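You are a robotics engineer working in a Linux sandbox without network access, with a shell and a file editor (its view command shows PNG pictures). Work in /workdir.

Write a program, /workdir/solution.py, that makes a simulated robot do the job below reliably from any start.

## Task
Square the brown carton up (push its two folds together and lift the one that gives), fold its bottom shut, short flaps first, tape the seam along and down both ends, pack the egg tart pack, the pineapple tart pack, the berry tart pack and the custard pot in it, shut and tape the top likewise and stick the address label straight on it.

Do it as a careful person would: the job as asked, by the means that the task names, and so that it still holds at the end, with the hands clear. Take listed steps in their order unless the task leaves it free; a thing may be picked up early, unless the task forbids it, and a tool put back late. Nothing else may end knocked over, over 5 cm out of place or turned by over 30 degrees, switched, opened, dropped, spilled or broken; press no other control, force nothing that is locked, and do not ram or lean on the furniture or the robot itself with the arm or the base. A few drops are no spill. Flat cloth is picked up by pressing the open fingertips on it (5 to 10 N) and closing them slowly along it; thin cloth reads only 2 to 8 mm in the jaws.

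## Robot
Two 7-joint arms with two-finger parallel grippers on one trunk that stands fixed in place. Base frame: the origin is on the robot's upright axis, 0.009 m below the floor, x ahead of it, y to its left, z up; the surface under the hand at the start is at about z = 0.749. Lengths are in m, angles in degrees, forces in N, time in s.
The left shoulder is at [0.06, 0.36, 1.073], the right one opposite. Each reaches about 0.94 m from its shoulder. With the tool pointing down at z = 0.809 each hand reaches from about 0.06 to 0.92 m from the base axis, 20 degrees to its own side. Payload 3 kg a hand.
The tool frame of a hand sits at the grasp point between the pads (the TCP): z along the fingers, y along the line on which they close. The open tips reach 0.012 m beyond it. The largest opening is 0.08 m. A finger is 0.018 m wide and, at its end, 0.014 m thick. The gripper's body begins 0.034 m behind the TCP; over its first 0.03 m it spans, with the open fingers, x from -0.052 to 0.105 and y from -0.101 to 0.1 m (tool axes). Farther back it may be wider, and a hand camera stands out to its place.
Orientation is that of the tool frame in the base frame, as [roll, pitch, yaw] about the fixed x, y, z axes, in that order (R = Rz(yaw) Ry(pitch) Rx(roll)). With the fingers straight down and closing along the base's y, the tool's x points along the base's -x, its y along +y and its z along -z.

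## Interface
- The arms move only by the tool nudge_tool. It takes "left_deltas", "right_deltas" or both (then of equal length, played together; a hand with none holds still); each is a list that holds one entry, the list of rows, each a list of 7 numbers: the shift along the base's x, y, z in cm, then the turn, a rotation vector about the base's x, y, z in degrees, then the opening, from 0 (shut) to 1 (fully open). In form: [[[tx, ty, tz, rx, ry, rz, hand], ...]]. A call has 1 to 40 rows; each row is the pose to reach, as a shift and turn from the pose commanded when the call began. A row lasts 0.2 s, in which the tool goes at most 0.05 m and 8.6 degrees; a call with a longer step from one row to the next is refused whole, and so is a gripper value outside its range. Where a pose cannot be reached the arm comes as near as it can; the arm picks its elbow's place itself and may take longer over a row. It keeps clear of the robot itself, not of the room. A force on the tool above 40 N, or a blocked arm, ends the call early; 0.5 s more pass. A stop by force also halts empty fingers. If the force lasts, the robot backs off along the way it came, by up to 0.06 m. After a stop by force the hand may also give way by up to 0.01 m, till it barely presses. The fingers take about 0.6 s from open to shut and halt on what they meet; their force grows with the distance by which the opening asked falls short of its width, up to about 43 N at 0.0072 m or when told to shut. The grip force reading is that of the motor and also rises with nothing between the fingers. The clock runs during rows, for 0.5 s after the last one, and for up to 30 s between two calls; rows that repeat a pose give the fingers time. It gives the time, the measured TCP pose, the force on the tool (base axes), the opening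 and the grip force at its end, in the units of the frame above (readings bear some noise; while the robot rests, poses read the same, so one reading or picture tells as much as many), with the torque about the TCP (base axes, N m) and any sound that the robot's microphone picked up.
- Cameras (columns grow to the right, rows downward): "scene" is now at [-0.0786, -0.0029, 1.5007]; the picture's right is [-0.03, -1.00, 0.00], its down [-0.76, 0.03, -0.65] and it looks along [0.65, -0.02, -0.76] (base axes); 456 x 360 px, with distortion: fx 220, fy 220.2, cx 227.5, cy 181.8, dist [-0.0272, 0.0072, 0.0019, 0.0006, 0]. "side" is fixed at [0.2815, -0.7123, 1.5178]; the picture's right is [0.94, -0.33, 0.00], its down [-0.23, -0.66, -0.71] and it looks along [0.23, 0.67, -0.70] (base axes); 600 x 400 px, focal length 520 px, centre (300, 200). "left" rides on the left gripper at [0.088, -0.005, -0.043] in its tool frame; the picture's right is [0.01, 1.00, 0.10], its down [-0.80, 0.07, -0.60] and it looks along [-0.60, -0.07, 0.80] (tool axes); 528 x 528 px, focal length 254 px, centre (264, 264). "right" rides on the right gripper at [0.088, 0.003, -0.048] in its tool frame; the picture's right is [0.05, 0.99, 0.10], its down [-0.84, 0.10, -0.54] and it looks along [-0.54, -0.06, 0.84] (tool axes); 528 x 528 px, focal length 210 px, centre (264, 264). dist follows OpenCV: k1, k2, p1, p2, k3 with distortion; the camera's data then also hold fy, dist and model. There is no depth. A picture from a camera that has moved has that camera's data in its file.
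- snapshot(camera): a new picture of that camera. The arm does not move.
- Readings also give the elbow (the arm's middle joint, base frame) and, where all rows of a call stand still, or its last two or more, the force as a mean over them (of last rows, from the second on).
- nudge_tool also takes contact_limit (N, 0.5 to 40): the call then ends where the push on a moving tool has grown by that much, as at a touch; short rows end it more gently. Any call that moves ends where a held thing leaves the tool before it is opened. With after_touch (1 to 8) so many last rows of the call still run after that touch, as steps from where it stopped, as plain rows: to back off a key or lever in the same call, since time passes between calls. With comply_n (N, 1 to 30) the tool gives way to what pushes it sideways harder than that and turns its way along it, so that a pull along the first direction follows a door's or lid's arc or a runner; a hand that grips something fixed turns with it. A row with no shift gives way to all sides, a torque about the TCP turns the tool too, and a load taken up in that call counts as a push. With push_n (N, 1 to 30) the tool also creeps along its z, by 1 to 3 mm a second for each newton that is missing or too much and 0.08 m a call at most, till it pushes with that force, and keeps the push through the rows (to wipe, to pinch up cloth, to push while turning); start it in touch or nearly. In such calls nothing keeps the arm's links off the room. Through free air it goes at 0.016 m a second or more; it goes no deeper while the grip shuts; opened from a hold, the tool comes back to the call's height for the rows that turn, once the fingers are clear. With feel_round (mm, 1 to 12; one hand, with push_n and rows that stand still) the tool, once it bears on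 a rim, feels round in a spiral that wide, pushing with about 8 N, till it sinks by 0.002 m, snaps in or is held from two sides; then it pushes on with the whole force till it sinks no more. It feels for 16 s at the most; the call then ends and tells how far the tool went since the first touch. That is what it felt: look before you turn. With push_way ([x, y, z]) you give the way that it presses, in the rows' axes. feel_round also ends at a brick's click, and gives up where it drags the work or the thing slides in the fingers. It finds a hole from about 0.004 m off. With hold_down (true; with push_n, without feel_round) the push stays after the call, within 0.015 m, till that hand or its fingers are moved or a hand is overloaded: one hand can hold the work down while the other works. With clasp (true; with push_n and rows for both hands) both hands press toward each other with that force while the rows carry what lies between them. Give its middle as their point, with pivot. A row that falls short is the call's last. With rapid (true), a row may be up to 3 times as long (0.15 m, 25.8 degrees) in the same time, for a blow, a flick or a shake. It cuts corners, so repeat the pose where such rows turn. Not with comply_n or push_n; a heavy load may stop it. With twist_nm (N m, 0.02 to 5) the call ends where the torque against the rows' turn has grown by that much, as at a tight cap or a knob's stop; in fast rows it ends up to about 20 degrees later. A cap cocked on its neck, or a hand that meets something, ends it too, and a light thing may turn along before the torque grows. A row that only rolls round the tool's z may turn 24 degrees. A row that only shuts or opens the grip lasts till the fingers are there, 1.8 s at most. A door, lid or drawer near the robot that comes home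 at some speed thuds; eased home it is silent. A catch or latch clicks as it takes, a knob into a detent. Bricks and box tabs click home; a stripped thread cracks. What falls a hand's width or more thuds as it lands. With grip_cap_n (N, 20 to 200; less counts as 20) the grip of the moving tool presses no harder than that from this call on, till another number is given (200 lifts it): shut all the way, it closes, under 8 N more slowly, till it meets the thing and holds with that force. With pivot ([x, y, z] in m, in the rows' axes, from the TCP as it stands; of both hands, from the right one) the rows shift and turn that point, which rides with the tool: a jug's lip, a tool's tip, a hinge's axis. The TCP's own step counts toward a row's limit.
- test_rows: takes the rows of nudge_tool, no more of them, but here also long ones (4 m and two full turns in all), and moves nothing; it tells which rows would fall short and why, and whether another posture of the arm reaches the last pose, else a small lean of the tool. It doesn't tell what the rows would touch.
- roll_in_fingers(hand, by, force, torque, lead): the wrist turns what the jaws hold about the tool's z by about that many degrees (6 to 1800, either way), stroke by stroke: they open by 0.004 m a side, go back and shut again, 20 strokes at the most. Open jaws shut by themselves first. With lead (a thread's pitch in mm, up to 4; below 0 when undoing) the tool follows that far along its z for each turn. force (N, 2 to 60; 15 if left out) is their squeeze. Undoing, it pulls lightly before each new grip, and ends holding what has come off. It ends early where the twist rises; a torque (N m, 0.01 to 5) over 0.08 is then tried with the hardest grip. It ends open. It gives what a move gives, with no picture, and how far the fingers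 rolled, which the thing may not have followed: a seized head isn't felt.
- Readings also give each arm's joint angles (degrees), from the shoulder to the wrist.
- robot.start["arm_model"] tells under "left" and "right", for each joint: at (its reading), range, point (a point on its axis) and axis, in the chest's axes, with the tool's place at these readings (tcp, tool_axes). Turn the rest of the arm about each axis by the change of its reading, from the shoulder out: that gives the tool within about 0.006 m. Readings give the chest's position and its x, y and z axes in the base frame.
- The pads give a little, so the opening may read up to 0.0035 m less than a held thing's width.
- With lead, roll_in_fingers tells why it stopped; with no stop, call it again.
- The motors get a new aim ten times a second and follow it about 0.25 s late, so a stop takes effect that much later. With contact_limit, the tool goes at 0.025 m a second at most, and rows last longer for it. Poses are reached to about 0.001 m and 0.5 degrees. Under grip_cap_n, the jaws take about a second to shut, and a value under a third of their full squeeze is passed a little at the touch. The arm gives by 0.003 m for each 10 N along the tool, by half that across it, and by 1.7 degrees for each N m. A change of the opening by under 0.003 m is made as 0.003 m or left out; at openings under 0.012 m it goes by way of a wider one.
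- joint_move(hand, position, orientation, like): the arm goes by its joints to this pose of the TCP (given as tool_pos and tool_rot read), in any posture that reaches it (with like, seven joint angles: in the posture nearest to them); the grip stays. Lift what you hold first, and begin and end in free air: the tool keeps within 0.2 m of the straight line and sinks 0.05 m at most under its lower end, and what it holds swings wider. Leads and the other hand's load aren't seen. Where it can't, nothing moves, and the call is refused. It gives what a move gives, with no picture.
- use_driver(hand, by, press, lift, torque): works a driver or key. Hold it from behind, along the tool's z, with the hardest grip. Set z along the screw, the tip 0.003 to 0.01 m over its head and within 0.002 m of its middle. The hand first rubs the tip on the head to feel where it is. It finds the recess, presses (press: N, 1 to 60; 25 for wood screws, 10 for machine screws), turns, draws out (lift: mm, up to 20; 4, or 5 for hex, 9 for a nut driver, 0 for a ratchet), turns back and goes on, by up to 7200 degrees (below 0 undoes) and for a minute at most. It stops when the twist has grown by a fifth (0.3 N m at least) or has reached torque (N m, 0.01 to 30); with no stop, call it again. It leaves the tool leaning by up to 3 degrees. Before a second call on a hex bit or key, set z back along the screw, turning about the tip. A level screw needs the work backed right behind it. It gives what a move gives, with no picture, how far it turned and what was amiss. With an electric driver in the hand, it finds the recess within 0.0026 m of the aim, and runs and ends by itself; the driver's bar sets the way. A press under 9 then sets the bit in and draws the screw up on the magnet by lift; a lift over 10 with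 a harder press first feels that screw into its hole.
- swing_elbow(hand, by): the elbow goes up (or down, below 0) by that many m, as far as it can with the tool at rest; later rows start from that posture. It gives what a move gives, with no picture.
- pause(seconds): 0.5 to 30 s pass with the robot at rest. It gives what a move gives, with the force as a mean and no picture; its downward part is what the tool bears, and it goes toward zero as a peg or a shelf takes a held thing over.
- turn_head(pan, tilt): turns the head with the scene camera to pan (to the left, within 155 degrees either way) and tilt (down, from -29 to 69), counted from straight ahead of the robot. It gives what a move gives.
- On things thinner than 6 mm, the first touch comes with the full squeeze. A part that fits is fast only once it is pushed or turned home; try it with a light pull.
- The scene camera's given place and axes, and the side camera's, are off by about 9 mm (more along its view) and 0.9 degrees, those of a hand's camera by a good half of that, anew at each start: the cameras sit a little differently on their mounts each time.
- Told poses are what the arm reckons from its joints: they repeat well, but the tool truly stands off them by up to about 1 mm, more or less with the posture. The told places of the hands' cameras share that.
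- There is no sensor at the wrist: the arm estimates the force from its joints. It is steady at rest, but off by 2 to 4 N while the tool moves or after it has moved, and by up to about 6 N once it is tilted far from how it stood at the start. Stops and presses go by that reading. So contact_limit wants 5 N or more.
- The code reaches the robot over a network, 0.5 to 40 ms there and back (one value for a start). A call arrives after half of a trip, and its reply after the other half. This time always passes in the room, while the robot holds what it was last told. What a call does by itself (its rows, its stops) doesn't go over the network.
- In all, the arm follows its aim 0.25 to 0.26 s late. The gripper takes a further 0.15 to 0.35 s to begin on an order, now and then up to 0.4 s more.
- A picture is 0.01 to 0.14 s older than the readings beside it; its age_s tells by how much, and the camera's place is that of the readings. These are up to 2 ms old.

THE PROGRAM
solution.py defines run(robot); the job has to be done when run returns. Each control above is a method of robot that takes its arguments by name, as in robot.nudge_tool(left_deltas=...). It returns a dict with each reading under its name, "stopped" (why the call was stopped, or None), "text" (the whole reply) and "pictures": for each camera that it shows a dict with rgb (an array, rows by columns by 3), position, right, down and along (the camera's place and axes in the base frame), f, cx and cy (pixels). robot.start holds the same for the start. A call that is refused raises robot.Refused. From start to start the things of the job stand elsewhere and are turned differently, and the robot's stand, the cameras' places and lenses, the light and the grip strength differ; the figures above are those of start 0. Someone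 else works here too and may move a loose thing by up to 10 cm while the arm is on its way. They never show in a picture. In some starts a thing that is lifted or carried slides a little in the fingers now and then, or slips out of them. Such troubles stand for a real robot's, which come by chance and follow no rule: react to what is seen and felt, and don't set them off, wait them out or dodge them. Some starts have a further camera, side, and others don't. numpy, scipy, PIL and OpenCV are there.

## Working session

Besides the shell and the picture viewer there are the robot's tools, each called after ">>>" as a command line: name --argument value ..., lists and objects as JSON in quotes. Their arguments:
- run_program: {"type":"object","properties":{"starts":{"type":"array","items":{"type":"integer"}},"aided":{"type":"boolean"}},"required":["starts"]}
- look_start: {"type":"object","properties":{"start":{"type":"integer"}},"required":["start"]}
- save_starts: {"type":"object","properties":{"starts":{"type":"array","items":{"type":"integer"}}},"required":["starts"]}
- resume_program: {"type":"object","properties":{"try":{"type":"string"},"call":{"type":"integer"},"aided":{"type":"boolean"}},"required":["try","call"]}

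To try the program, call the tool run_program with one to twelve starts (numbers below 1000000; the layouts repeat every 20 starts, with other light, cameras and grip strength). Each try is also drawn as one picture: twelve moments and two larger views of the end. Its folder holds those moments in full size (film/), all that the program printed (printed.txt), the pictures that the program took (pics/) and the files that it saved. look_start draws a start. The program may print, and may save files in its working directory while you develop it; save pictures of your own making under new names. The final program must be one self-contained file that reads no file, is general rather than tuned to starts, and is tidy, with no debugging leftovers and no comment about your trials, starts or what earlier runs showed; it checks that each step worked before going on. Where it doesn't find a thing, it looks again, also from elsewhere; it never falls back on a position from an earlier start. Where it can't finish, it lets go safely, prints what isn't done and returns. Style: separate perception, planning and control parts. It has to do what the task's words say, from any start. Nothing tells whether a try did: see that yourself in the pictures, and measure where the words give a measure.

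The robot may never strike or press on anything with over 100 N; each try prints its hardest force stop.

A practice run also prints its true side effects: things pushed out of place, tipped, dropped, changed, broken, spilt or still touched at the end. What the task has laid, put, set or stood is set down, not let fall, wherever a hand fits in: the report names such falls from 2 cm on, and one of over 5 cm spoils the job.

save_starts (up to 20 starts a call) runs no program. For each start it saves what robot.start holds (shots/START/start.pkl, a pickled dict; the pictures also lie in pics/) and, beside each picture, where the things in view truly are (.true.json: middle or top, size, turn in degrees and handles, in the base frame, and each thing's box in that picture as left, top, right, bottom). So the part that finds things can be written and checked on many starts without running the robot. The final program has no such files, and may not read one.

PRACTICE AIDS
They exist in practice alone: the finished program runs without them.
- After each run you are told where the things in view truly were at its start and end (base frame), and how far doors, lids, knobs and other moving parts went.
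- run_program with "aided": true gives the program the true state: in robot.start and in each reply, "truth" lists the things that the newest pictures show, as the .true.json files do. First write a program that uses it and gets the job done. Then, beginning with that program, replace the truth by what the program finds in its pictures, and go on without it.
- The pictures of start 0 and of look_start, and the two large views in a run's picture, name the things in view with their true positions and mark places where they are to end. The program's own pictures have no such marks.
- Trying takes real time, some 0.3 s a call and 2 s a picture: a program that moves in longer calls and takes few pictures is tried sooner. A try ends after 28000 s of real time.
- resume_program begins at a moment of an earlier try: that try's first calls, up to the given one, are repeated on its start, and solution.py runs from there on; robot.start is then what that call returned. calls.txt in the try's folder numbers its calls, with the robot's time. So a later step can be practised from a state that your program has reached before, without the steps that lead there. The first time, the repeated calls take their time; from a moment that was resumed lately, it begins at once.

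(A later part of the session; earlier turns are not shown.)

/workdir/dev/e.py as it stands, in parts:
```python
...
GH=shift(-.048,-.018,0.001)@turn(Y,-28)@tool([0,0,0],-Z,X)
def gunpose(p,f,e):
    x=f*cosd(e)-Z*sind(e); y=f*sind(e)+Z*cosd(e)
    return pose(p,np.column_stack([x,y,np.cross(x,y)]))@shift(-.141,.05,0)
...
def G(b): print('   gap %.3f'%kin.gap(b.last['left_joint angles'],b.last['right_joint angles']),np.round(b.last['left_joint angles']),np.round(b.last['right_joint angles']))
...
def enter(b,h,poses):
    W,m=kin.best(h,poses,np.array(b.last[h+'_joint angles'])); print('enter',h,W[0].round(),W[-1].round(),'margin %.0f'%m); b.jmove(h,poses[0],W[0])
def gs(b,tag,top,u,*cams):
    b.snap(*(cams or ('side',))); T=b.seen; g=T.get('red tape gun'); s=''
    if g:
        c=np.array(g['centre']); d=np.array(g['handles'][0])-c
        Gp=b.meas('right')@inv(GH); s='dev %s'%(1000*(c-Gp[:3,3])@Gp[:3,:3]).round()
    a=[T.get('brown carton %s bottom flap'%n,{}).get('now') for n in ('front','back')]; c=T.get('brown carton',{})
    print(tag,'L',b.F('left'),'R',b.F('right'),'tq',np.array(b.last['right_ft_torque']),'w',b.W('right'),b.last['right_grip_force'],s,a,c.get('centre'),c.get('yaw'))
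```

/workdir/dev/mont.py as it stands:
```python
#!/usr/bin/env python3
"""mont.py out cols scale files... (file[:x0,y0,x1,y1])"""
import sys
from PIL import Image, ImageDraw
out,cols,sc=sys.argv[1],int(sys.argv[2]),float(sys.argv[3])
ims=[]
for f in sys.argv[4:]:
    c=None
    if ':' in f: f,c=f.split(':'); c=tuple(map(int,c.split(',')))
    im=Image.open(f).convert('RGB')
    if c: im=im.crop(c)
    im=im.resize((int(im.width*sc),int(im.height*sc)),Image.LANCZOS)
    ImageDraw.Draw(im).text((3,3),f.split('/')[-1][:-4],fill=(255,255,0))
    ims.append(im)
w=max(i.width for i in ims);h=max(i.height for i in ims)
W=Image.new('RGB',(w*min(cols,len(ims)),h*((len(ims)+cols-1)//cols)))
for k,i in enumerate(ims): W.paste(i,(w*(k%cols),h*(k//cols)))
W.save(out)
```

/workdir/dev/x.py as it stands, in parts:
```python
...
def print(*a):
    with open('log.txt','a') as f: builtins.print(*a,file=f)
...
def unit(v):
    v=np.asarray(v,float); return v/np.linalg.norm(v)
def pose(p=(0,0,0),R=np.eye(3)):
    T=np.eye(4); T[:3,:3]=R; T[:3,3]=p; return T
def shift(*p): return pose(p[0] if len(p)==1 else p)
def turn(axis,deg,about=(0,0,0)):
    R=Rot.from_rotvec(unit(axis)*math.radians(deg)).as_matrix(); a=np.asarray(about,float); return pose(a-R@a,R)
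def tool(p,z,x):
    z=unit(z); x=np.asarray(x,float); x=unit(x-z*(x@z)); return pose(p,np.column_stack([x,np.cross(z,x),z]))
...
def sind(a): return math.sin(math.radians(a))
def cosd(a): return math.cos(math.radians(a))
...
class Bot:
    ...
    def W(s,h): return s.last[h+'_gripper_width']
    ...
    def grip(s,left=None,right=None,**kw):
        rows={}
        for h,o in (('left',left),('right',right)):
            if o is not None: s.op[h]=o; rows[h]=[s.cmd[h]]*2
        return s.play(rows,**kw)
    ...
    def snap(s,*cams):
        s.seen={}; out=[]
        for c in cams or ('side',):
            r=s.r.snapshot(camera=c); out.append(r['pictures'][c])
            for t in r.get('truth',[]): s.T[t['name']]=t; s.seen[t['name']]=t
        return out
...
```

```bash
cd /workdir && dev/show | cut -c1-110; d=$(dev/last); python3 dev/mont.py v/a.png 5 2.4 $(ls $d/pics/*side.png | tail -10 | sed 's/$/:280,170,400,290/')
```

```text
(0.145, -0.052, 80) L [-3.5 2.7 23.1] R [ 1. -2.3 -1.8] tq [0.27 0.38 0.29] w 0.022 20.0 dev [ 0. -1. 0.] [90.
(0.132, -0.052, 80) L [-3.7 2.8 23.2] R [ 2.1 -5.9 -1. ] tq [-0.22 0.1 0.27] w 0.022 20.3 dev [ 0. -1. 1.] [90
(0.131, -0.052, 80) L [-3.9 2.7 23.4] R [ 1.9 -5.9 -1. ] tq [-0.28 0.07 0.11] w 0.0221 20.2 dev [ 1. -0. 0.] [
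(0.13, -0.052, 80) L [-3.7 3. 23.1] R [ 1.8 -5.6 -0.9] tq [-0.31 0.12 0.09] w 0.0221 19.8 dev [ 1. -1. -0.] [9
(0.129, -0.052, 80) L [-3.6 2.8 23.1] R [ 1.9 -5.8 -1.1] tq [-0.31 0.12 0.09] w 0.0221 19.5 dev [ 1. -0. -0.] 
(0.128, -0.052, 80) L [-3.7 2.9 23.2] R [ 1.5 -5.9 -0.9] tq [-0.43 0.02 0.13] w 0.0222 20.1 dev [ 1. -1. 1.] [
 ! {'heard': 'rip'}
(0.126, -0.052, 80) L [-3.9 2.9 23.3] R [ 1.5 -6. -1.4] tq [-0.45 0.11 0.13] w 0.0224 19.7 dev [-0. 0. 0.] [90
(0.124, -0.052, 80) L [-3.8 2.9 23.2] R [ 1.7 -6.6 -0.5] tq [-0.46 0.15 0.24] w 0.0226 19.9 dev [0. 1. 1.] [90
(0.145, -0.045, 80) L [-3.5 2.6 23. ] R [-0.1 -0.9 -2.1] tq [ 0.19 0.34 -0.02] w 0.022 19.9 dev [ 2. -2. -0.] 
(0.15, -0.02, 85) L [-3.6 2.5 23.1] R [ 1.4 0.7 -2.5] tq [ 0.03 0.37 -0.02] w 0.022 19.6 dev [ 1. -1. 0.] [90.
(0.15, 0.02, 88) L [-3.5 2.5 23.2] R [ 1. -1.8 -2.5] tq [0.16 0.3 0.25] w 0.022 19.7 dev [ 1. -1. 0.] [90.3, 9
(0.135, 0.035, 88) L [-3.5 2.3 23.3] R [ 1.4 -2.3 -3.5] tq [0.39 0.17 0.24] w 0.022 20.3 dev [ 1. -1. 0.] [90.
(0.1, 0.03, 88) L [-3.4 2.4 23.3] R [ 1.6 -2.4 -2.4] tq [0.15 0.35 0.18] w 0.022 20.6 dev [ 1. -1. 1.] [90.3, 
(0.075, 0.02, 88) L [-3.3 2.2 23.4] R [ 1.8 -1.8 -1.2] tq [0.16 0.34 0.18] w 0.022 20.1 dev [ 2. -1. 1.] [90.3
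 ! {'heard': 'snap, rip'}
(0.07, 0.011, 88) L [-3.1 2.2 23. ] R [ 2.5 -2.1 4.4] tq [0.39 0.36 0.17] w 0.022 19.9 dev [ 2. -1. 1.] [90.3,
(0.069, 0.02, 88) L [-3.4 2.3 23.3] R [ 2.2 -1.1 -2.9] tq [0.12 0.24 0.13] w 0.022 19.7 dev [ 1. -2. 0.] [90.3
 gap 0.055 [-76. -24. 112. 127. 35. 45. -51.] [ 89. -36. -69. 136. -118. 18. 88.]
131 199.5 s snapshot
```

View /workdir/v/a.png

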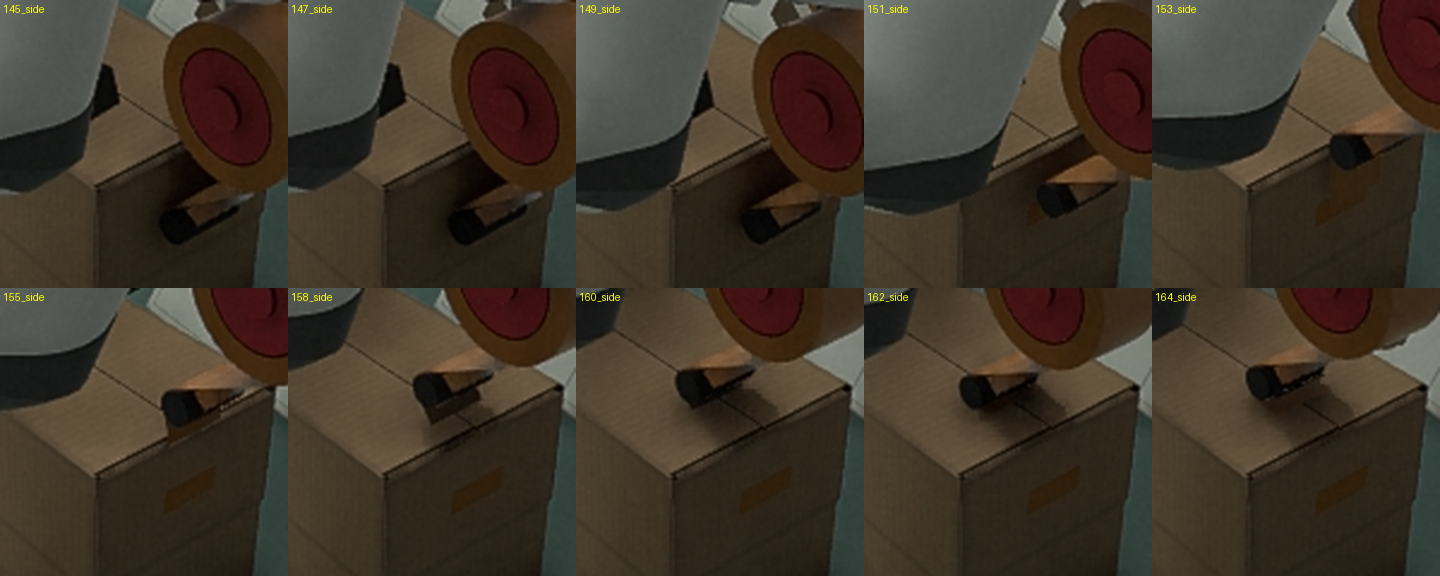

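```bash
cd /workdir
cat > solution.py <<'EOF'
import sys; sys.path.insert(0,'/workdir/dev')
from e import *
def run(robot):
    b=Bot(robot); b.op={'right':0,'left':0.03}
    top=np.array([.541,-.070,.926]); u=unit([cosd(-66.8),sind(-66.8),0]); w=np.cross(Z,u)
    R=lambda s,h,e: gunpose(top+s*u+h*Z,u,e)@GH
    def go(*ps):
        b.go('right',[R(*p) for p in ps],v=0.04,hold=1); gs(b,np.round(ps[-1],3),top,u)
    go((.145,-.052,82))
    for s in (.130,.127,.124,.121):
        go((s,-.052,82))
        if b.last.get('heard'): break
    go((.135,-.052,82),(.135,-.03,82)); go((.135,-.006,82))
    arc=lambda s0,h0,r,A,e:[(s0+r*cosd(a),h0+r*sind(a),e) for a in A]
    go(*arc(.117,-.006,.018,(15,30,45,60,75,90),82)); go((.07,.011,88))
    b.go('left',[shift(0,0,.07)@b.cmd['left'],shift(0.15,.35,.3)@b.cmd['left']]); gs(b,'left off',top,u)
    go((.0,.011,70)); go((-.06,.011,55)); go((-.117,.011,35)); G(b)
    go(*arc(-.117,-.006,.0175,(105,120,135,150,165,180),35)); go((-.134,-.03,35)); go((-.134,-.055,35))
    for e in (45,52,60,70): go((-.135,-.055,e))
    go((-.17,-.03,60),(-.15,.1,60)); b.snap('scene')
EOF
```

```text
(no output)
```

>>> resume_program --try "034_start4" --call 99 --aided true

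```text
start 4: the program ran to its end; ended at 216 s after 39 calls; force stops 0; side effects: tape gun is still touched; picture: runs/038_start4/film.png
truly, at the start (base frame, m): brown carton middle [0.45, 0.073, 0.744], turned -92.0 degrees; egg tart pack middle [0.281, 0.254, 0.759], turned 102.0 degrees; brown carton inside top [0.405, 0.074, 0.825], turned -92.0 degrees; pineapple tart pack middle [0.394, 0.292, 0.759], turned 51.0 degrees; berry tart pack middle [0.653, 0.063, 0.759], turned -141.0 degrees; custard pot middle [0.586, 0.25, 0.77], turned -138.0 degrees; address label middle [0.822, -0.248, 0.817], turned -107.0 degrees; brown carton back wall middle [0.445, -0.087, 0.753], turned to 178.0 degrees (shut 90.0, open 0.0); brown carton back top flap middle [0.536, -0.09, 0.753], turned to 0.0 degrees (shut 90.0, open 0.0); brown carton right wall middle [0.443, -0.127, 0.746], turned to 2.0 degrees (shut 90.0, open 0.0); brown carton back bottom flap middle [0.353, -0.084, 0.753], turned to 0.0 degrees (shut 90.0, open 0.0); brown carton right bottom flap middle [0.356, -0.124, 0.746], turned to -0.0 degrees (shut 90.0, open 0.0); brown carton front top flap middle [0.541, 0.07, 0.744], turned to 0.0 degrees (shut 90.0, open 0.0); brown carton left top flap middle [0.539, 0.11, 0.75], turned to 0.0 degrees (shut 90.0, open 0.0); brown carton left wall middle [0.451, 0.113, 0.75], turned to 2.0 degrees (shut 90.0, open 0.0); folded white t-shirt middle [0.446, 0.533, 0.791], turned -87.0 degrees
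truly, at the end (base frame, m): brown carton middle [0.471, -0.119, 0.873], turned -67.0 degrees; egg tart pack middle [0.281, 0.254, 0.759], turned 102.0 degrees; brown carton inside top [0.546, -0.087, 0.918], turned -67.0 degrees; pineapple tart pack middle [0.394, 0.292, 0.759], turned 51.0 degrees; berry tart pack middle [0.653, 0.063, 0.759], turned -141.0 degrees; custard pot middle [0.586, 0.25, 0.77], turned -138.0 degrees; address label middle [0.822, -0.248, 0.817], turned -107.0 degrees; red tape gun middle [0.471, 0.093, 1.172], turned -68.0 degrees; brown carton left bottom flap middle [0.515, -0.013, 0.92], turned to 90.6 degrees (shut 90.0, open 0.0); brown carton left wall middle [0.499, 0.024, 0.873], turned to 89.6 degrees (shut 90.0, open 0.0); brown carton front bottom flap middle [0.508, -0.104, 0.924], turned to 90.3 degrees (shut 90.0, open 0.0); brown carton back bottom flap middle [0.585, -0.072, 0.924], turned to 90.3 degrees (shut 90.0, open 0.0); brown carton back wall middle [0.622, -0.056, 0.873], turned to 90.4 degrees (shut 90.0, open 0.0); brown carton right bottom flap middle [0.578, -0.163, 0.92], turned to 90.7 degrees (shut 90.0, open 0.0); brown carton left top flap middle [0.499, 0.024, 0.786], turned to -0.0 degrees (shut 90.0, open 0.0)
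truly, parts that move: brown carton back wall turns from 90 (shut) to 0 (open) degrees: 178 at the start, 90.4 to 178 on the way, 90.4 at the end; brown carton back top flap turns from 90 (shut) to 0 (open) degrees: 0 at the start, 0 to 0 on the way, 0 at the end; brown carton right wall turns from 90 (shut) to 0 (open) degrees: 2 at the start, 2 to 89.6 on the way, 89.6 at the end; brown carton back bottom flap turns from 90 (shut) to 0 (open) degrees: 0 at the start, 0 to 90.4 on the way, 90.3 at the end; brown carton right bottom flap turns from 90 (shut) to 0 (open) degrees: -0 at the start, -0 to 90.9 on the way, 90.7 at the end; brown carton front top flap turns from 90 (shut) to 0 (open) degrees: 0 at the start, -0.1 to 0.6 on the way, 0.6 at the end; brown carton left top flap turns from 90 (shut) to 0 (open) degrees: 0 at the start, 0 to 0 on the way, -0 at the end; brown carton left wall turns from 90 (shut) to 0 (open) degrees: 2 at the start, 2 to 89.6 on the way, 89.6 at the end
```

```bash
cd /workdir && dev/show | sed 's/ L \[[^]]*\]//'; d=$(dev/last); python3 dev/mont.py v/a.png 4 1.9 $(ls $d/pics/*side.png | tail -16 | sed -n '3p;5p;6p;8p;9p;11p;15p;16p' | sed 's/$/:200,110,400,290/')
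```

```text
[ 0.145 -0.052 82. ] R [ 1.8 -1.7 -1.9] tq [0.34 0.38 0.11] w 0.022 19.7 dev [ 1. -1. -0.] [90.3, 90.3] [0.466, -0.102, 0.873] -67.0
[ 0.13 -0.052 82. ] R [ 2.4 -4.7 -3.5] tq [-0.43 -0.08 0.01] w 0.0221 20.1 dev [ 1. -0. -0.] [90.3, 90.3] [0.466, -0.102, 0.873] -67.0
 ! {'heard': 'rip'}
[ 0.127 -0.052 82. ] R [ 2. -5.6 -2.3] tq [-0.45 -0.08 -0.02] w 0.0224 20.2 dev [ 0. 0. -0.] [90.3, 90.3] [0.466, -0.102, 0.873] -67.0
[ 0.135 -0.03 82. ] R [ 1.3 -3.6 -1.6] tq [0.03 0.36 0.06] w 0.0221 20.3 dev [ 0. -1. 1.] [90.3, 90.3] [0.466, -0.102, 0.873] -67.0
[ 0.135 -0.006 82. ] R [ 1.5 -2.8 -2.4] tq [-0.04 0.23 0.06] w 0.0221 19.8 dev [ 1. -1. 0.] [90.3, 90.3] [0.466, -0.102, 0.873] -67.0
 ! {'heard': 'snap, rip'}
[ 0.117 0.012 82. ] R [ 1.1 -2.5 1.9] tq [0.22 0.4 0.22] w 0.022 20.1 dev [ 2. -1. -0.] [90.3, 90.4] [0.466, -0.102, 0.873] -67.0
 ! {'heard': 'rip'}
[ 0.07 0.011 88. ] R [ 2. -2.1 2.7] tq [0.28 0.27 0.18] w 0.022 20.9 dev [ 1. -1. 1.] [90.3, 90.4] [0.465, -0.102, 0.873] -67.0
left off R [ 0.7 -1.4 3.9] tq [0.27 0.34 0.21] w 0.022 20.6 dev [ 1. -1. 1.] [90.3, 90.4] [0.465, -0.103, 0.873] -67.0
 ! {'heard': 'rip, rip, rip'}
[ 0. 0.011 70. ] R [ 1.9 -3.3 4.1] tq [0.09 0.04 0.33] w 0.022 20.0 dev [ 0. -1. 0.] [90.3, 90.4] [0.465, -0.103, 0.873] -67.0
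 ! {'heard': 'rip, rip'}
[-0.06 0.011 55. ] R [ 1.3 -2.4 2.8] tq [0.02 0.26 0.21] w 0.022 19.9 dev [ 1. -0. 0.] [90.3, 90.3] [0.465, -0.103, 0.873] -67.0
 ! {'heard': 'rip, rip'}
[-0.117 0.011 35. ] R [ 1.4 -2.3 3. ] tq [-0.06 0.33 0.16] w 0.022 20.2 dev [-0. -0. 0.] [90.3, 90.3] [0.465, -0.103, 0.873] -67.0
 gap 0.091 [-57. 4. 57. 92. 0. 83. -65.] [110. 18. -47. 118. -84. 53. 69.]
[-0.134 -0.006 35. ] R [ 1.7 -2.5 -1.9] tq [0.39 0.41 0.08] w 0.022 19.9 dev [ 0. -1. 1.] [90.3, 90.3] [0.465, -0.104, 0.873] -67.0
[-0.134 -0.03 35. ] R [ 1.1 -1.6 -1.1] tq [0.47 0.6 0.09] w 0.022 20.3 dev [ 0. -1. 0.] [90.3, 90.3] [0.465, -0.104, 0.873] -67.0
[-0.134 -0.055 35. ] R [ 3.6 -2. -0.3] tq [0.38 0.8 0.24] w 0.022 20.0 dev [ 1. -0. 0.] [90.3, 90.3] [0.465, -0.104, 0.873] -67.0
[-0.135 -0.055 45. ] R [ 1.5 -1.3 -1.3] tq [0.35 0.57 0.12] w 0.022 20.1 dev [ 1. -1. 1.] [90.3, 90.3] [0.465, -0.104, 0.873] -67.0
[-0.135 -0.055 52. ] R [ 1.8 -1.9 -1.9] tq [0.25 0.52 0.09] w 0.022 19.7 dev [ 1. -1. -0.] [90.3, 90.3] [0.465, -0.104, 0.873] -67.0
[-0.135 -0.055 60. ] R [ 2.4 -2.1 -3.3] tq [0.37 0.32 0.31] w 0.022 20.5 dev [ 1. -1. -0.] [90.3, 90.3] [0.467, -0.109, 0.873] -67.0
[-0.135 -0.055 70. ] R [ 3.1 0.1 -2.1] tq [0.23 0.59 0.04] w 0.022 20.0 dev [ 1. -2. 1.] [90.3, 90.3] [0.471, -0.119, 0.873] -67.0
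 ! {'heard': 'snap'}
[-0.15 0.1 60. ] R [ 2.2 -1.3 -2.3] tq [0.49 0.49 0.08] w 0.022 20.2 dev [ 1. -1. 0.] [90.3, 90.3] [0.471, -0.119, 0.873] -67.0
138 216.2 s snapshot
```

View /workdir/v/a.png

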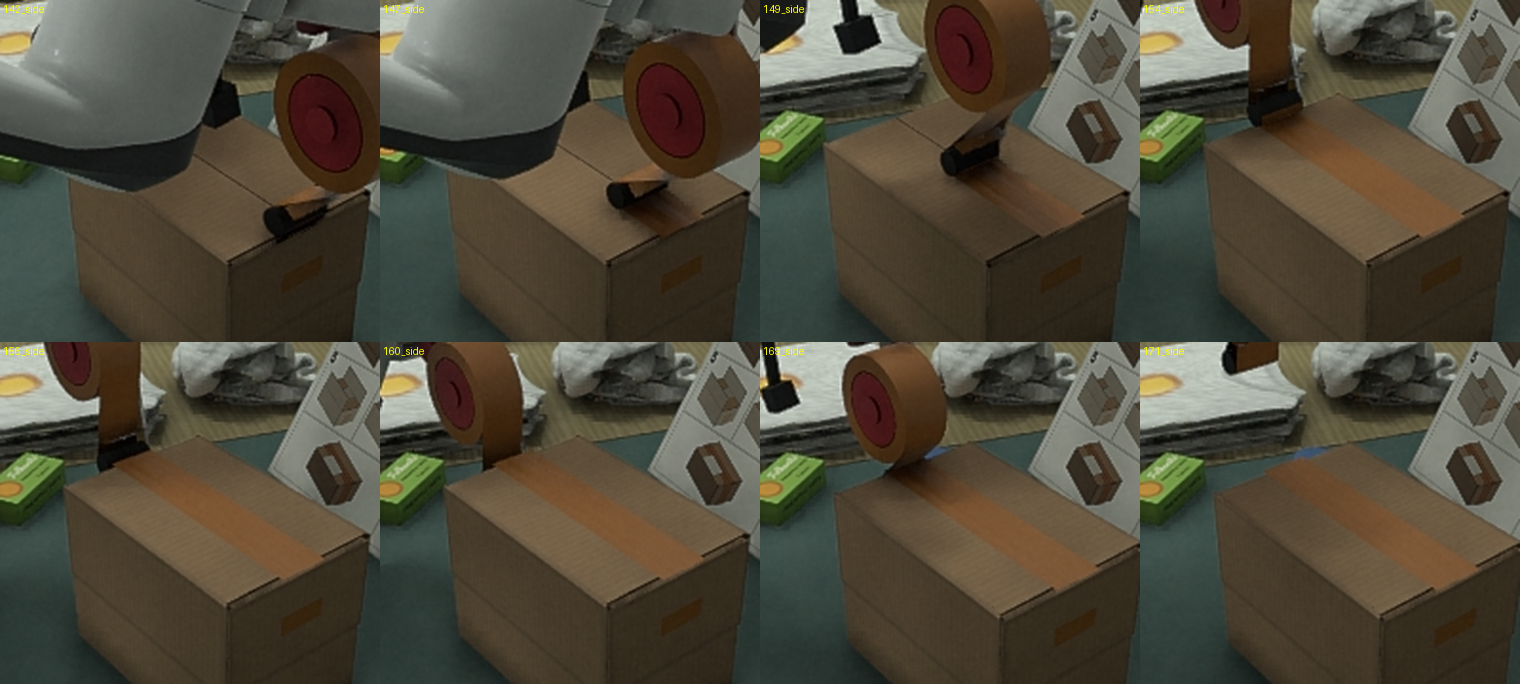

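```bash
cd /workdir
grep -l -i "grip" runs/00[2-9]*/log.txt runs/00[2-9]*/printed.txt runs/01[0-2]*/log.txt 2>/dev/null; for r in 005_start4 006_start3 007_start3; do echo $r; grep -n -i "grip" runs/$r/solution.py | cut -c1-200 | head -3; cat runs/$r/log.txt runs/$r/printed.txt 2>/dev/null | head -4 | cut -c1-200; done
```

```text
runs/008_start4/log.txt
runs/009_start4/log.txt
runs/002_start0/printed.txt
005_start4
down t 5.1 FL [-0.9 -0.9  1.8] FR [ 1.4 -0.3  4.2] kw=178 lw=2 rw=2 ([0.45, 0.073, 0.744], -92.0, 0)
0.28 t 7.8 FL [-0.7  1.5  1.4] FR [ 1.5 -0.6  0.7] kw=178 lw=2 rw=2 ([0.45, 0.073, 0.744], -92.0, 0)
0.279 t 8.9 FL [-0.6  3.6  1.5] FR [ 1.1 -3.1  1. ] kw=178 lw=2 rw=2 ([0.45, 0.073, 0.744], -92.0, 0)
0.278 t 10.1 FL [-0.4  4.1  1.5] FR [ 1.1 -3.9  1. ] kw=178 lw=2 rw=2 ([0.45, 0.074, 0.744], -92.0, 0)
006_start3
variant 0 0.001 0 0.001
0.274 t 8.3 FL [4.6 4.  1.5] FR [-4.5 -6.5  2.9] kw=178 lw=2 rw=2 ([0.556, -0.059, 0.74], -131.0, 0)
0.271 t 9.2 FL [6.2 5.8 0. ] FR [-7.9 -9.1  5.7] kw=178 lw=2 rw=2 ([0.557, -0.058, 0.74], -131.0, 0)
0.268 t 10.1 FL [ 8.9  8.6 -0.5] FR [-10.  -11.2   6.2] kw=178 lw=2 rw=2 ([0.558, -0.056, 0.74], -131.0, 0)
007_start3
variant 0 0.002 0 0.003 0.008
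sq t 7.6 FL [6.4 5.3 0.6] FR [-5.7 -5.7  1.4] kw=178 lw=2 rw=2 ([0.554, -0.061, 0.74], -131.0, 0)
('dz', 0.005) t 8.5 FL [5.9 5.1 0.6] FR [-4.2 -5.4  1.7] kw=178 lw=2 rw=2 ([0.554, -0.061, 0.741], -131.0, 0)
('dz', 0.01) t 9.4 FL [6.1 5.2 0.4] FR [-5.2 -5.9  0.3] kw=178 lw=2 rw=2 ([0.554, -0.061, 0.743], -131.0, 1)
```

```bash
cd /workdir && cp solution.py dev/tape1.py && cat > solution.py <<'EOF'
import sys; sys.path.insert(0,'/workdir/dev')
from e import *
def run(robot):
    b=Bot(robot); b.grip(0,0); print('empty',b.last['left_grip_force'],b.last['right_grip_force'])
    g=b.T['red tape gun']; H=pose(g['centre'])@turn(Z,g['yaw'])@GH; b.op['right']=.06; print(g['size'],g['handles'])
    b.grip(right=.06); enter(b,'right',[shift(0.25*Z)@H,H]); b.go('right',shift(.06*Z)@H); b.go('right',H,v=.05)
    for o in (.018,.012,0): b.grip(right=o); print(o,b.W('right'),b.last['right_grip_force'])
EOF
```

```text
(no output)
```

>>> run_program --starts '[0,11,13]' --aided true

```text
start 0: the program ran to its end; ended at 15 s after 8 calls; force stops 0; side effects: tape gun is still touched; picture: runs/039_start0/film.png
truly, at the start (base frame, m): brown carton middle [0.434, -0.007, 0.75], turned -62.0 degrees; egg tart pack middle [0.351, 0.189, 0.766], turned -105.0 degrees; brown carton inside top [0.394, -0.027, 0.832], turned -62.0 degrees; pineapple tart pack middle [0.645, 0.089, 0.766], turned -126.0 degrees; berry tart pack middle [0.508, 0.256, 0.766], turned -88.0 degrees; custard pot middle [0.601, 0.258, 0.777], turned -129.0 degrees; address label middle [0.776, -0.291, 0.824], turned -74.0 degrees; brown carton right top flap middle [0.604, -0.143, 0.753], turned to -0.0 degrees (shut 90.0, open 0.0); brown carton back top flap middle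 [0.589, -0.106, 0.76], turned to 0.0 degrees (shut 90.0, open 0.0); brown carton back wall middle [0.508, -0.148, 0.76], turned to 178.0 degrees (shut 90.0, open 0.0); red tape gun middle [0.548, -0.327, 0.778], turned -4.0 degrees; label feeder middle [0.801, -0.284, 0.786], turned -74.0 degrees; brown carton back bottom flap middle [0.427, -0.191, 0.76], turned to 0.0 degrees (shut 90.0, open 0.0); carton leaflet middle [0.85, 0.057, 0.881], turned -89.0 degrees; brown carton left top flap middle [0.493, 0.069, 0.757], turned to 0.0 degrees (shut 90.0, open 0.0); folded white t-shirt middle [0.449, 0.48, 0.798], turned -86.0 degrees
truly, at the end (base frame, m): brown carton middle [0.434, -0.007, 0.75], turned -62.0 degrees; egg tart pack middle [0.351, 0.189, 0.766], turned -105.0 degrees; brown carton inside top [0.394, -0.027, 0.832], turned -62.0 degrees; pineapple tart pack middle [0.645, 0.089, 0.766], turned -126.0 degrees; berry tart pack middle [0.508, 0.256, 0.766], turned -88.0 degrees; custard pot middle [0.601, 0.258, 0.777], turned -129.0 degrees; address label middle [0.776, -0.291, 0.824], turned -74.0 degrees; red tape gun middle [0.548, -0.327, 0.778], turned -4.0 degrees; brown carton right bottom flap middle [0.449, -0.224, 0.753], turned to -0.0 degrees (shut 90.0, open 0.0); brown carton back bottom flap middle [0.427, -0.191, 0.76], turned to 0.0 degrees (shut 90.0, open 0.0); brown carton back wall middle [0.508, -0.148, 0.76], turned to 178.0 degrees (shut 90.0, open 0.0); brown carton right top flap middle [0.604, -0.143, 0.753], turned to -0.0 degrees (shut 90.0, open 0.0); brown carton back top flap middle [0.589, -0.106, 0.76], turned to 0.0 degrees (shut 90.0, open 0.0); label feeder middle [0.801, -0.284, 0.786], turned -74.0 degrees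; brown carton front bottom flap middle [0.353, -0.049, 0.75], turned to 0.0 degrees (shut 90.0, open 0.0); brown carton left top flap middle [0.493, 0.069, 0.757], turned to 0.0 degrees (shut 90.0, open 0.0)
truly, parts that move: brown carton right top flap turns from 90 (shut) to 0 (open) degrees: -0 at the start, -0 to -0 on the way, -0 at the end; brown carton back top flap turns from 90 (shut) to 0 (open) degrees: 0 at the start, 0 to 0 on the way, 0 at the end; brown carton back wall turns from 90 (shut) to 0 (open) degrees: 178 at the start, 178 to 178 on the way, 178 at the end; brown carton back bottom flap turns from 90 (shut) to 0 (open) degrees: 0 at the start, 0 to 0 on the way, 0 at the end; brown carton left top flap turns from 90 (shut) to 0 (open) degrees: 0 at the start, 0 to 0 on the way, 0 at the end; brown carton front top flap turns from 90 (shut) to 0 (open) degrees: 0 at the start, 0 to 0 on the way, 0 at the end; brown carton front bottom flap turns from 90 (shut) to 0 (open) degrees: 0 at the start, 0 to 0 on the way, 0 at the end; brown carton right bottom flap turns from 90 (shut) to 0 (open) degrees: -0 at the start, -0 to -0 on the way, -0 at the end

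start 11: the program ran to its end; ended at 15 s after 8 calls; force stops 0; side effects: tape gun is still touched; picture: runs/039_start11/film.png
truly, at the start (base frame, m): brown carton middle [0.618, 0.074, 0.734], turned -96.0 degrees; egg tart pack middle [0.453, 0.247, 0.75], turned 69.0 degrees; brown carton inside top [0.574, 0.078, 0.816], turned -96.0 degrees; pineapple tart pack middle [0.698, 0.271, 0.75], turned -73.0 degrees; berry tart pack middle [0.545, 0.286, 0.75], turned -76.0 degrees; custard pot middle [0.785, 0.016, 0.76], turned 150.0 degrees; address label middle [0.846, -0.253, 0.808], turned -120.0 degrees; red tape gun middle [0.608, -0.268, 0.762], turned -10.0 degrees; brown carton right wall middle [0.599, -0.125, 0.737], turned to 2.0 degrees (shut 90.0, open 0.0); brown carton back wall middle [0.603, -0.085, 0.744], turned to 178.0 degrees (shut 90.0, open 0.0); brown carton right bottom flap middle [0.512, -0.117, 0.737], turned to -0.0 degrees (shut 90.0, open 0.0); brown carton back bottom flap middle [0.512, -0.076, 0.744], turned to 0.0 degrees (shut 90.0, open 0.0); brown carton back top flap middle [0.693, -0.094, 0.744], turned to 0.0 degrees (shut 90.0, open 0.0); brown carton left bottom flap middle [0.535, 0.122, 0.741], turned to 0.0 degrees (shut 90.0, open 0.0); folded white t-shirt middle [0.605, 0.547, 0.782], turned -89.0 degrees; folded white t-shirt middle [0.616, 0.555, 0.761], turned -88.0 degrees
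truly, at the end (base frame, m): brown carton middle [0.618, 0.074, 0.734], turned -96.0 degrees; egg tart pack middle [0.453, 0.247, 0.75], turned 69.0 degrees; brown carton inside top [0.574, 0.078, 0.816], turned -96.0 degrees; pineapple tart pack middle [0.698, 0.271, 0.75], turned -73.0 degrees; berry tart pack middle [0.545, 0.286, 0.75], turned -76.0 degrees; custard pot middle [0.785, 0.016, 0.76], turned 150.0 degrees; address label middle [0.846, -0.253, 0.808], turned -120.0 degrees; red tape gun middle [0.608, -0.269, 0.762], turned -10.0 degrees; brown carton right wall middle [0.599, -0.125, 0.737], turned to 2.0 degrees (shut 90.0, open 0.0); brown carton right bottom flap middle [0.512, -0.117, 0.737], turned to -0.0 degrees (shut 90.0, open 0.0); brown carton back wall middle [0.603, -0.085, 0.744], turned to 178.0 degrees (shut 90.0, open 0.0); brown carton back bottom flap middle [0.512, -0.076, 0.744], turned to 0.0 degrees (shut 90.0, open 0.0); brown carton back top flap middle [0.693, -0.094, 0.744], turned to 0.0 degrees (shut 90.0, open 0.0); brown carton left bottom flap middle [0.535, 0.122, 0.741], turned to 0.0 degrees (shut 90.0, open 0.0); label feeder middle [0.869, -0.266, 0.77], turned -120.0 degrees; folded white t-shirt middle [0.605, 0.547, 0.782], turned -89.0 degrees
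truly, parts that move: brown carton right wall turns from 90 (shut) to 0 (open) degrees: 2 at the start, 2 to 2 on the way, 2 at the end; brown carton back wall turns from 90 (shut) to 0 (open) degrees: 178 at the start, 178 to 178 on the way, 178 at the end; brown carton right bottom flap turns from 90 (shut) to 0 (open) degrees: -0 at the start, -0 to -0 on the way, -0 at the end; brown carton back bottom flap turns from 90 (shut) to 0 (open) degrees: 0 at the start, 0 to 0 on the way, 0 at the end; brown carton back top flap turns from 90 (shut) to 0 (open) degrees: 0 at the start, 0 to 0 on the way, 0 at the end; brown carton left bottom flap turns from 90 (shut) to 0 (open) degrees: 0 at the start, 0 to 0 on the way, 0 at the end; brown carton front bottom flap turns from 90 (shut) to 0 (open) degrees: 0 at the start, 0 to 0 on the way, 0 at the end

start 13: the program ran to its end; ended at 16 s after 8 calls; force stops 0; side effects: tape gun is still touched; picture: runs/039_start13/film.png
truly, at the start (base frame, m): brown carton middle [0.565, -0.08, 0.734], turned -86.0 degrees; egg tart pack middle [0.68, 0.177, 0.751], turned 88.0 degrees; brown carton inside top [0.52, -0.083, 0.816], turned -86.0 degrees; pineapple tart pack middle [0.499, 0.171, 0.751], turned -86.0 degrees; berry tart pack middle [0.597, 0.141, 0.751], turned 96.0 degrees; custard pot middle [0.831, 0.117, 0.76], turned -62.0 degrees; address label middle [0.874, -0.419, 0.807], turned -91.0 degrees; red tape gun middle [0.624, -0.454, 0.761], turned 12.0 degrees; folded white t-shirt middle [0.649, 0.407, 0.781], turned -91.0 degrees; brown carton back wall middle [0.576, -0.239, 0.744], turned to 178.0 degrees (shut 90.0, open 0.0); brown carton back top flap middle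 [0.667, -0.233, 0.744], turned to 0.0 degrees (shut 90.0, open 0.0); folded white t-shirt middle [0.661, 0.414, 0.761], turned -90.0 degrees; brown carton back bottom flap middle [0.485, -0.246, 0.744], turned to 0.0 degrees (shut 90.0, open 0.0); folded white t-shirt middle [0.657, 0.405, 0.741], turned -93.0 degrees; brown carton front top flap middle [0.656, -0.073, 0.734], turned to 0.0 degrees (shut 90.0, open 0.0); label feeder middle [0.9, -0.42, 0.77], turned -91.0 degrees
truly, at the end (base frame, m): brown carton middle [0.565, -0.08, 0.734], turned -86.0 degrees; egg tart pack middle [0.68, 0.177, 0.751], turned 88.0 degrees; brown carton inside top [0.52, -0.083, 0.816], turned -86.0 degrees; pineapple tart pack middle [0.499, 0.171, 0.751], turned -86.0 degrees; berry tart pack middle [0.597, 0.141, 0.751], turned 96.0 degrees; custard pot middle [0.831, 0.117, 0.76], turned -62.0 degrees; address label middle [0.874, -0.419, 0.807], turned -91.0 degrees; red tape gun middle [0.624, -0.454, 0.761], turned 12.0 degrees; brown carton right wall middle [0.579, -0.28, 0.737], turned to 2.0 degrees (shut 90.0, open 0.0); brown carton right bottom flap middle [0.492, -0.286, 0.737], turned to -0.0 degrees (shut 90.0, open 0.0); brown carton back wall middle [0.576, -0.239, 0.744], turned to 178.0 degrees (shut 90.0, open 0.0); brown carton back bottom flap middle [0.485, -0.246, 0.744], turned to 0.0 degrees (shut 90.0, open 0.0); brown carton back top flap middle [0.667, -0.233, 0.744], turned to 0.0 degrees (shut 90.0, open 0.0); folded white t-shirt middle [0.649, 0.407, 0.781], turned -91.0 degrees; label feeder middle [0.9, -0.42, 0.77], turned -91.0 degrees; folded white t-shirt middle [0.661, 0.414, 0.761], turned -90.0 degrees
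truly, parts that move: brown carton back wall turns from 90 (shut) to 0 (open) degrees: 178 at the start, 178 to 178 on the way, 178 at the end; brown carton back top flap turns from 90 (shut) to 0 (open) degrees: 0 at the start, 0 to 0 on the way, 0 at the end; brown carton back bottom flap turns from 90 (shut) to 0 (open) degrees: 0 at the start, 0 to 0 on the way, 0 at the end; brown carton front top flap turns from 90 (shut) to 0 (open) degrees: 0 at the start, 0 to 0 on the way, 0 at the end; brown carton left wall turns from 90 (shut) to 0 (open) degrees: 2 at the start, 2 to 2 on the way, 2 at the end; brown carton front bottom flap turns from 90 (shut) to 0 (open) degrees: 0 at the start, 0 to 0 on the way, 0 at the end; brown carton right wall turns from 90 (shut) to 0 (open) degrees: 2 at the start, 2 to 2 on the way, 2 at the end; brown carton right bottom flap turns from 90 (shut) to 0 (open) degrees: -0 at the start, -0 to -0 on the way, -0 at the end
```

```bash
cd /workdir && for d in $(dev/last 3); do cat $d/log.txt | cut -c1-150; done
```

```text
empty 30.4 33.9
[0.307, 0.125, 0.058] [[0.454, -0.338, 0.778]]
enter right [  64.  -52.  -63.  155.  -76.   48. -122.] [ 102.  -52. -117.  147. -129.   39.  -86.] margin 34
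0.018 0.022 21.9
0.012 0.022 43.6
0 0.022 43.4
empty 11.5 11.4
[0.307, 0.125, 0.058] [[0.513, -0.269, 0.762]]
enter right [  11.  -10.   -3.  149.  -31.   17. -134.] [   2.   31.    2.  128. -127.    9.  -41.] margin 36
0.018 0.0218 12.3
0.012 0.0218 20.0
0 0.0218 20.1
empty 23.9 25.3
[0.307, 0.125, 0.058] [[0.536, -0.49, 0.761]]
enter right [  69.  -46.  -85.  139.  -62.   34. -167.] [ 101.  -58. -130.  126. -111.   16. -133.] margin 34
0.018 0.022 19.2
0.012 0.022 32.3
0 0.022 31.6
```

```bash
cd /workdir
cat > solution.py <<'EOF'
import sys; sys.path.insert(0,'/workdir/dev')
from e import *
def run(robot):
    b=Bot(robot); b.op={'right':0,'left':0.03}
    top=np.array([.541,-.070,.926]); u=unit([cosd(-66.8),sind(-66.8),0]); w=np.cross(Z,u)
    def R(s,h,e,pry=0):
        H=gunpose(top+s*u+h*Z,u,e)@GH; return turn(w,pry,H[:3,3])@H
    L=lambda s,h,lat=0: tool(top+s*u+h*Z+lat*w,-Z,-u)@shift(0,0,-0.012)
    def go(*ps,v=.03):
        b.go('right',[R(*p) for p in ps],v=v,hold=1); gs(b,np.round(ps[-1],3),top,u)
    go((.145,-.048,80))
    go((.1365,-.048,80,4))
    go((.1365,-.03,80,5.5),(.1365,-.006,80,7))
    arc=lambda s0,h0,r,A,E,P:[(s0+r*cosd(a),h0+r*sind(a),e,p) for a,e,p in zip(A,E,P)]
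    go(*arc(.118,-.006,.0175,(15,30,45,60,75,90),[80]*6,(7,6.5,5.5,4,2,0))); go((.07,.011,85))
    b.go('left',[shift(0,0,.07)@b.cmd['left'],shift(0.15,.3,.25)@b.cmd['left']]); gs(b,'left off',top,u)
    go((.0,.011,70),(-.06,.011,50),(-.10,.011,25,1),v=.06); G(b)
    b.go('left',[L(.04,.2,.08),L(.04,.02)]); b.go('left',L(.04,-.005),v=.03); G(b)
    go((-.118,.0115,20,1.5),*arc(-.118,-.006,.0175,(105,120,135,150,165,180),(18,16,14,12,12,12),(1.5,1,.5,0,-.5,-1))); go((-.134,-.03,12,-1)); go((-.134,-.05,12,-1)); G(b)
    for e in (45,52,58): go((-.136,-.05,e),v=.08)
    go((-.17,-.03,50),(-.15,.1,50),v=.1); b.snap('scene')
EOF
```

```text
(no output)
```

>>> resume_program --try "034_start4" --call 99 --aided true

```text
start 4: the program ran to its end; ended at 211 s after 29 calls; force stops 0; side effects: order carton back bottom is still touched; order carton front bottom is still touched; tape gun is still touched; picture: runs/040_start4/film.png
truly, at the start (base frame, m): brown carton middle [0.45, 0.073, 0.744], turned -92.0 degrees; egg tart pack middle [0.281, 0.254, 0.759], turned 102.0 degrees; brown carton inside top [0.405, 0.074, 0.825], turned -92.0 degrees; pineapple tart pack middle [0.394, 0.292, 0.759], turned 51.0 degrees; berry tart pack middle [0.653, 0.063, 0.759], turned -141.0 degrees; custard pot middle [0.586, 0.25, 0.77], turned -138.0 degrees; address label middle [0.822, -0.248, 0.817], turned -107.0 degrees; brown carton back wall middle [0.445, -0.087, 0.753], turned to 178.0 degrees (shut 90.0, open 0.0); brown carton back top flap middle [0.536, -0.09, 0.753], turned to 0.0 degrees (shut 90.0, open 0.0); brown carton right wall middle [0.443, -0.127, 0.746], turned to 2.0 degrees (shut 90.0, open 0.0); brown carton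 back bottom flap middle [0.353, -0.084, 0.753], turned to 0.0 degrees (shut 90.0, open 0.0); brown carton right bottom flap middle [0.356, -0.124, 0.746], turned to -0.0 degrees (shut 90.0, open 0.0); brown carton front top flap middle [0.541, 0.07, 0.744], turned to 0.0 degrees (shut 90.0, open 0.0); brown carton left top flap middle [0.539, 0.11, 0.75], turned to 0.0 degrees (shut 90.0, open 0.0); brown carton left wall middle [0.451, 0.113, 0.75], turned to 2.0 degrees (shut 90.0, open 0.0); folded white t-shirt middle [0.446, 0.533, 0.791], turned -87.0 degrees
truly, at the end (base frame, m): brown carton middle [0.466, -0.103, 0.873], turned -67.0 degrees; egg tart pack middle [0.281, 0.254, 0.759], turned 102.0 degrees; brown carton inside top [0.541, -0.071, 0.918], turned -67.0 degrees; pineapple tart pack middle [0.394, 0.292, 0.759], turned 51.0 degrees; berry tart pack middle [0.653, 0.063, 0.759], turned -141.0 degrees; custard pot middle [0.586, 0.25, 0.77], turned -138.0 degrees; address label middle [0.822, -0.248, 0.817], turned -107.0 degrees; brown carton right bottom flap middle [0.573, -0.146, 0.919], turned to 91.0 degrees (shut 90.0, open 0.0); brown carton front bottom flap middle [0.503, -0.087, 0.924], turned to 90.4 degrees (shut 90.0, open 0.0); brown carton back bottom flap middle [0.579, -0.055, 0.924], turned to 90.4 degrees (shut 90.0, open 0.0); red tape gun middle [0.451, 0.137, 1.051], turned -68.0 degrees; brown carton right wall middle [0.589, -0.183, 0.873], turned to 89.6 degrees (shut 90.0, open 0.0); brown carton back wall middle [0.616, -0.039, 0.873], turned to 90.4 degrees (shut 90.0, open 0.0); brown carton left bottom flap middle [0.509, 0.003, 0.919], turned to 90.9 degrees (shut 90.0, open 0.0); brown carton right top flap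 middle [0.589, -0.183, 0.786], turned to 0.0 degrees (shut 90.0, open 0.0); brown carton left wall middle [0.493, 0.041, 0.873], turned to 89.6 degrees (shut 90.0, open 0.0)
truly, parts that move: brown carton back wall turns from 90 (shut) to 0 (open) degrees: 178 at the start, 90.4 to 178 on the way, 90.4 at the end; brown carton back top flap turns from 90 (shut) to 0 (open) degrees: 0 at the start, 0 to 0 on the way, 0 at the end; brown carton right wall turns from 90 (shut) to 0 (open) degrees: 2 at the start, 2 to 89.6 on the way, 89.6 at the end; brown carton back bottom flap turns from 90 (shut) to 0 (open) degrees: 0 at the start, 0 to 90.4 on the way, 90.4 at the end; brown carton right bottom flap turns from 90 (shut) to 0 (open) degrees: -0 at the start, -0 to 91 on the way, 91 at the end; brown carton front top flap turns from 90 (shut) to 0 (open) degrees: 0 at the start, -0.1 to 0.6 on the way, 0.6 at the end; brown carton left top flap turns from 90 (shut) to 0 (open) degrees: 0 at the start, 0 to 0 on the way, -0 at the end; brown carton left wall turns from 90 (shut) to 0 (open) degrees: 2 at the start, 2 to 89.6 on the way, 89.6 at the end
```

```bash
cd /workdir && dev/show | sed 's/\[90[^]]*\]//'; d=$(dev/last); python3 dev/mont.py v/a.png 3 1 $(ls $d/pics/*side.png | tail -14 | sed -n '7p;14p') $(ls $d/pics/*scene.png | tail -1)
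```

```text
[ 0.145 -0.048 80. ] L [-3.2 2.6 23.6] R [ 1. -2.2 -1.8] tq [0.26 0.42 0.21] w 0.022 19.7 dev [ 1. -2. 0.]  [0.465, -0.102, 0.873] -67.0
 ! {'heard': 'rip'}
[ 0.136 -0.048 80. 4. ] L [-3.5 2.7 23.9] R [ 2.6 -6.6 -1.6] tq [-0.47 0.05 0.29] w 0.0227 20.1 dev [0. 1. 0.]  [0.465, -0.102, 0.873] -67.0
 ! {'heard': 'rip'}
[ 0.136 -0.006 80. 7. ] L [-4.3 4.2 24.6] R [ 2.3 -5.9 -1.5] tq [-0.46 0.07 0.1 ] w 0.0237 20.2 dev [-0. 3. 0.]  [0.465, -0.102, 0.873] -67.0
 ! {'heard': 'rip'}
[ 0.118 0.012 80. 0. ] L [-4. 3.5 24.3] R [ 2.1 -3. 1.7] tq [0.03 0.36 0.09] w 0.0225 20.3 dev [2. 0. 0.]  [0.465, -0.102, 0.873] -67.0
 ! {'heard': 'rip'}
[ 0.07 0.011 85. ] L [-3.5 3.4 23.8] R [ 0.7 -3.6 5.3] tq [0.24 0.23 0.23] w 0.022 19.8 dev [ 2. -1. 0.]  [0.465, -0.102, 0.873] -67.0
left off L [-1.8 1.2 2.7] R [-1. -2.4 5.7] tq [0.4 0.11 0.13] w 0.022 19.5 dev [ 2. -1. 0.]  [0.465, -0.103, 0.873] -67.0
 ! {'heard': 'rip, rip, rip, rip'}
[-0.1 0.011 25. 1. ] L [-0.4 1.4 1.7] R [ 2.8 -2.9 3.5] tq [-0.31 0.33 0.17] w 0.0225 19.9 dev [2. 0. 1.]  [0.465, -0.103, 0.873] -67.0
 gap 0.072 [-63. 5. 68. 101. -1. 76. -59.] [108. 22. -44. 117. -85. 56. 66.]
 gap 0.018 [ 2. 44. 52. 93. -39. 62. -2.] [108. 22. -44. 117. -85. 56. 66.]
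 ! {'heard': 'rip'}
[-0.136 -0.006 12. -1. ] L [-4.8 5.3 25.8] R [ 1.5 -1.8 -0.5] tq [0.49 0.63 0.09] w 0.022 20.4 dev [ 2. -1. 0.]  [0.465, -0.103, 0.873] -67.0
[-0.134 -0.03 12. -1. ] L [-4.7 5.2 25.7] R [2.3 0.6 0.9] tq [0.71 0.9 0.21] w 0.022 19.7 dev [ 1. -1. 0.]  [0.465, -0.103, 0.873] -67.0
 ! {'heard': 'rip'}
[-0.134 -0.05 12. -1. ] L [-4.6 5.1 25.7] R [1. 1.5 0.5] tq [0.59 0.86 0.12] w 0.022 20.0 dev [ 1. -1. 0.]  [0.465, -0.103, 0.873] -67.0
 gap 0.039 [ 2. 44. 52. 93. -39. 62. -2.] [106. 43. -38. 105. -78. 60. 61.]
[-0.136 -0.05 45. ] L [-4.5 4.8 25.7] R [ 0.2 -3.2 -2.4] tq [0.58 0.43 0.28] w 0.0225 20.5 dev [ 2. -3. 0.]  [0.466, -0.103, 0.873] -67.0
[-0.136 -0.05 52. ] L [-4.2 4.8 25.6] R [ 0.9 -0.9 -3.3] tq [0.4 0.27 0.09] w 0.0225 20.3 dev [ 3. -3. 1.]  [0.466, -0.103, 0.873] -67.0
 ! {'right hand out of reach, approached as far as the arm can': 'row 2 (row 2: the arm would meet the other arm; short by 0.006 m and 2.0 degrees)'}
[-0.136 -0.05 58. ] L [-4.3 5.1 25.6] R [ 1.4 -0.1 -3.4] tq [ 0.26 0.25 -0.06] w 0.0225 20.0 dev [ 2. -3. 1.]  [0.466, -0.103, 0.873] -67.0
 ! {'right hand out of reach, approached as far as the arm can': 'row 5 (row 5: the arm would meet the other arm; short by 0.019 m and 0.0 degrees)'}
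 ! off right [-0.0096 0.022 -0.1133] 1.6973642159294606 [106.9, 15.2, -44.6, 117.0, -82.4, 47.4, 77.0]
128 211.4 s nudge_toolls: cannot access '/workdir/runs/040_start4/pics/*scene.png': No such file or directory
```

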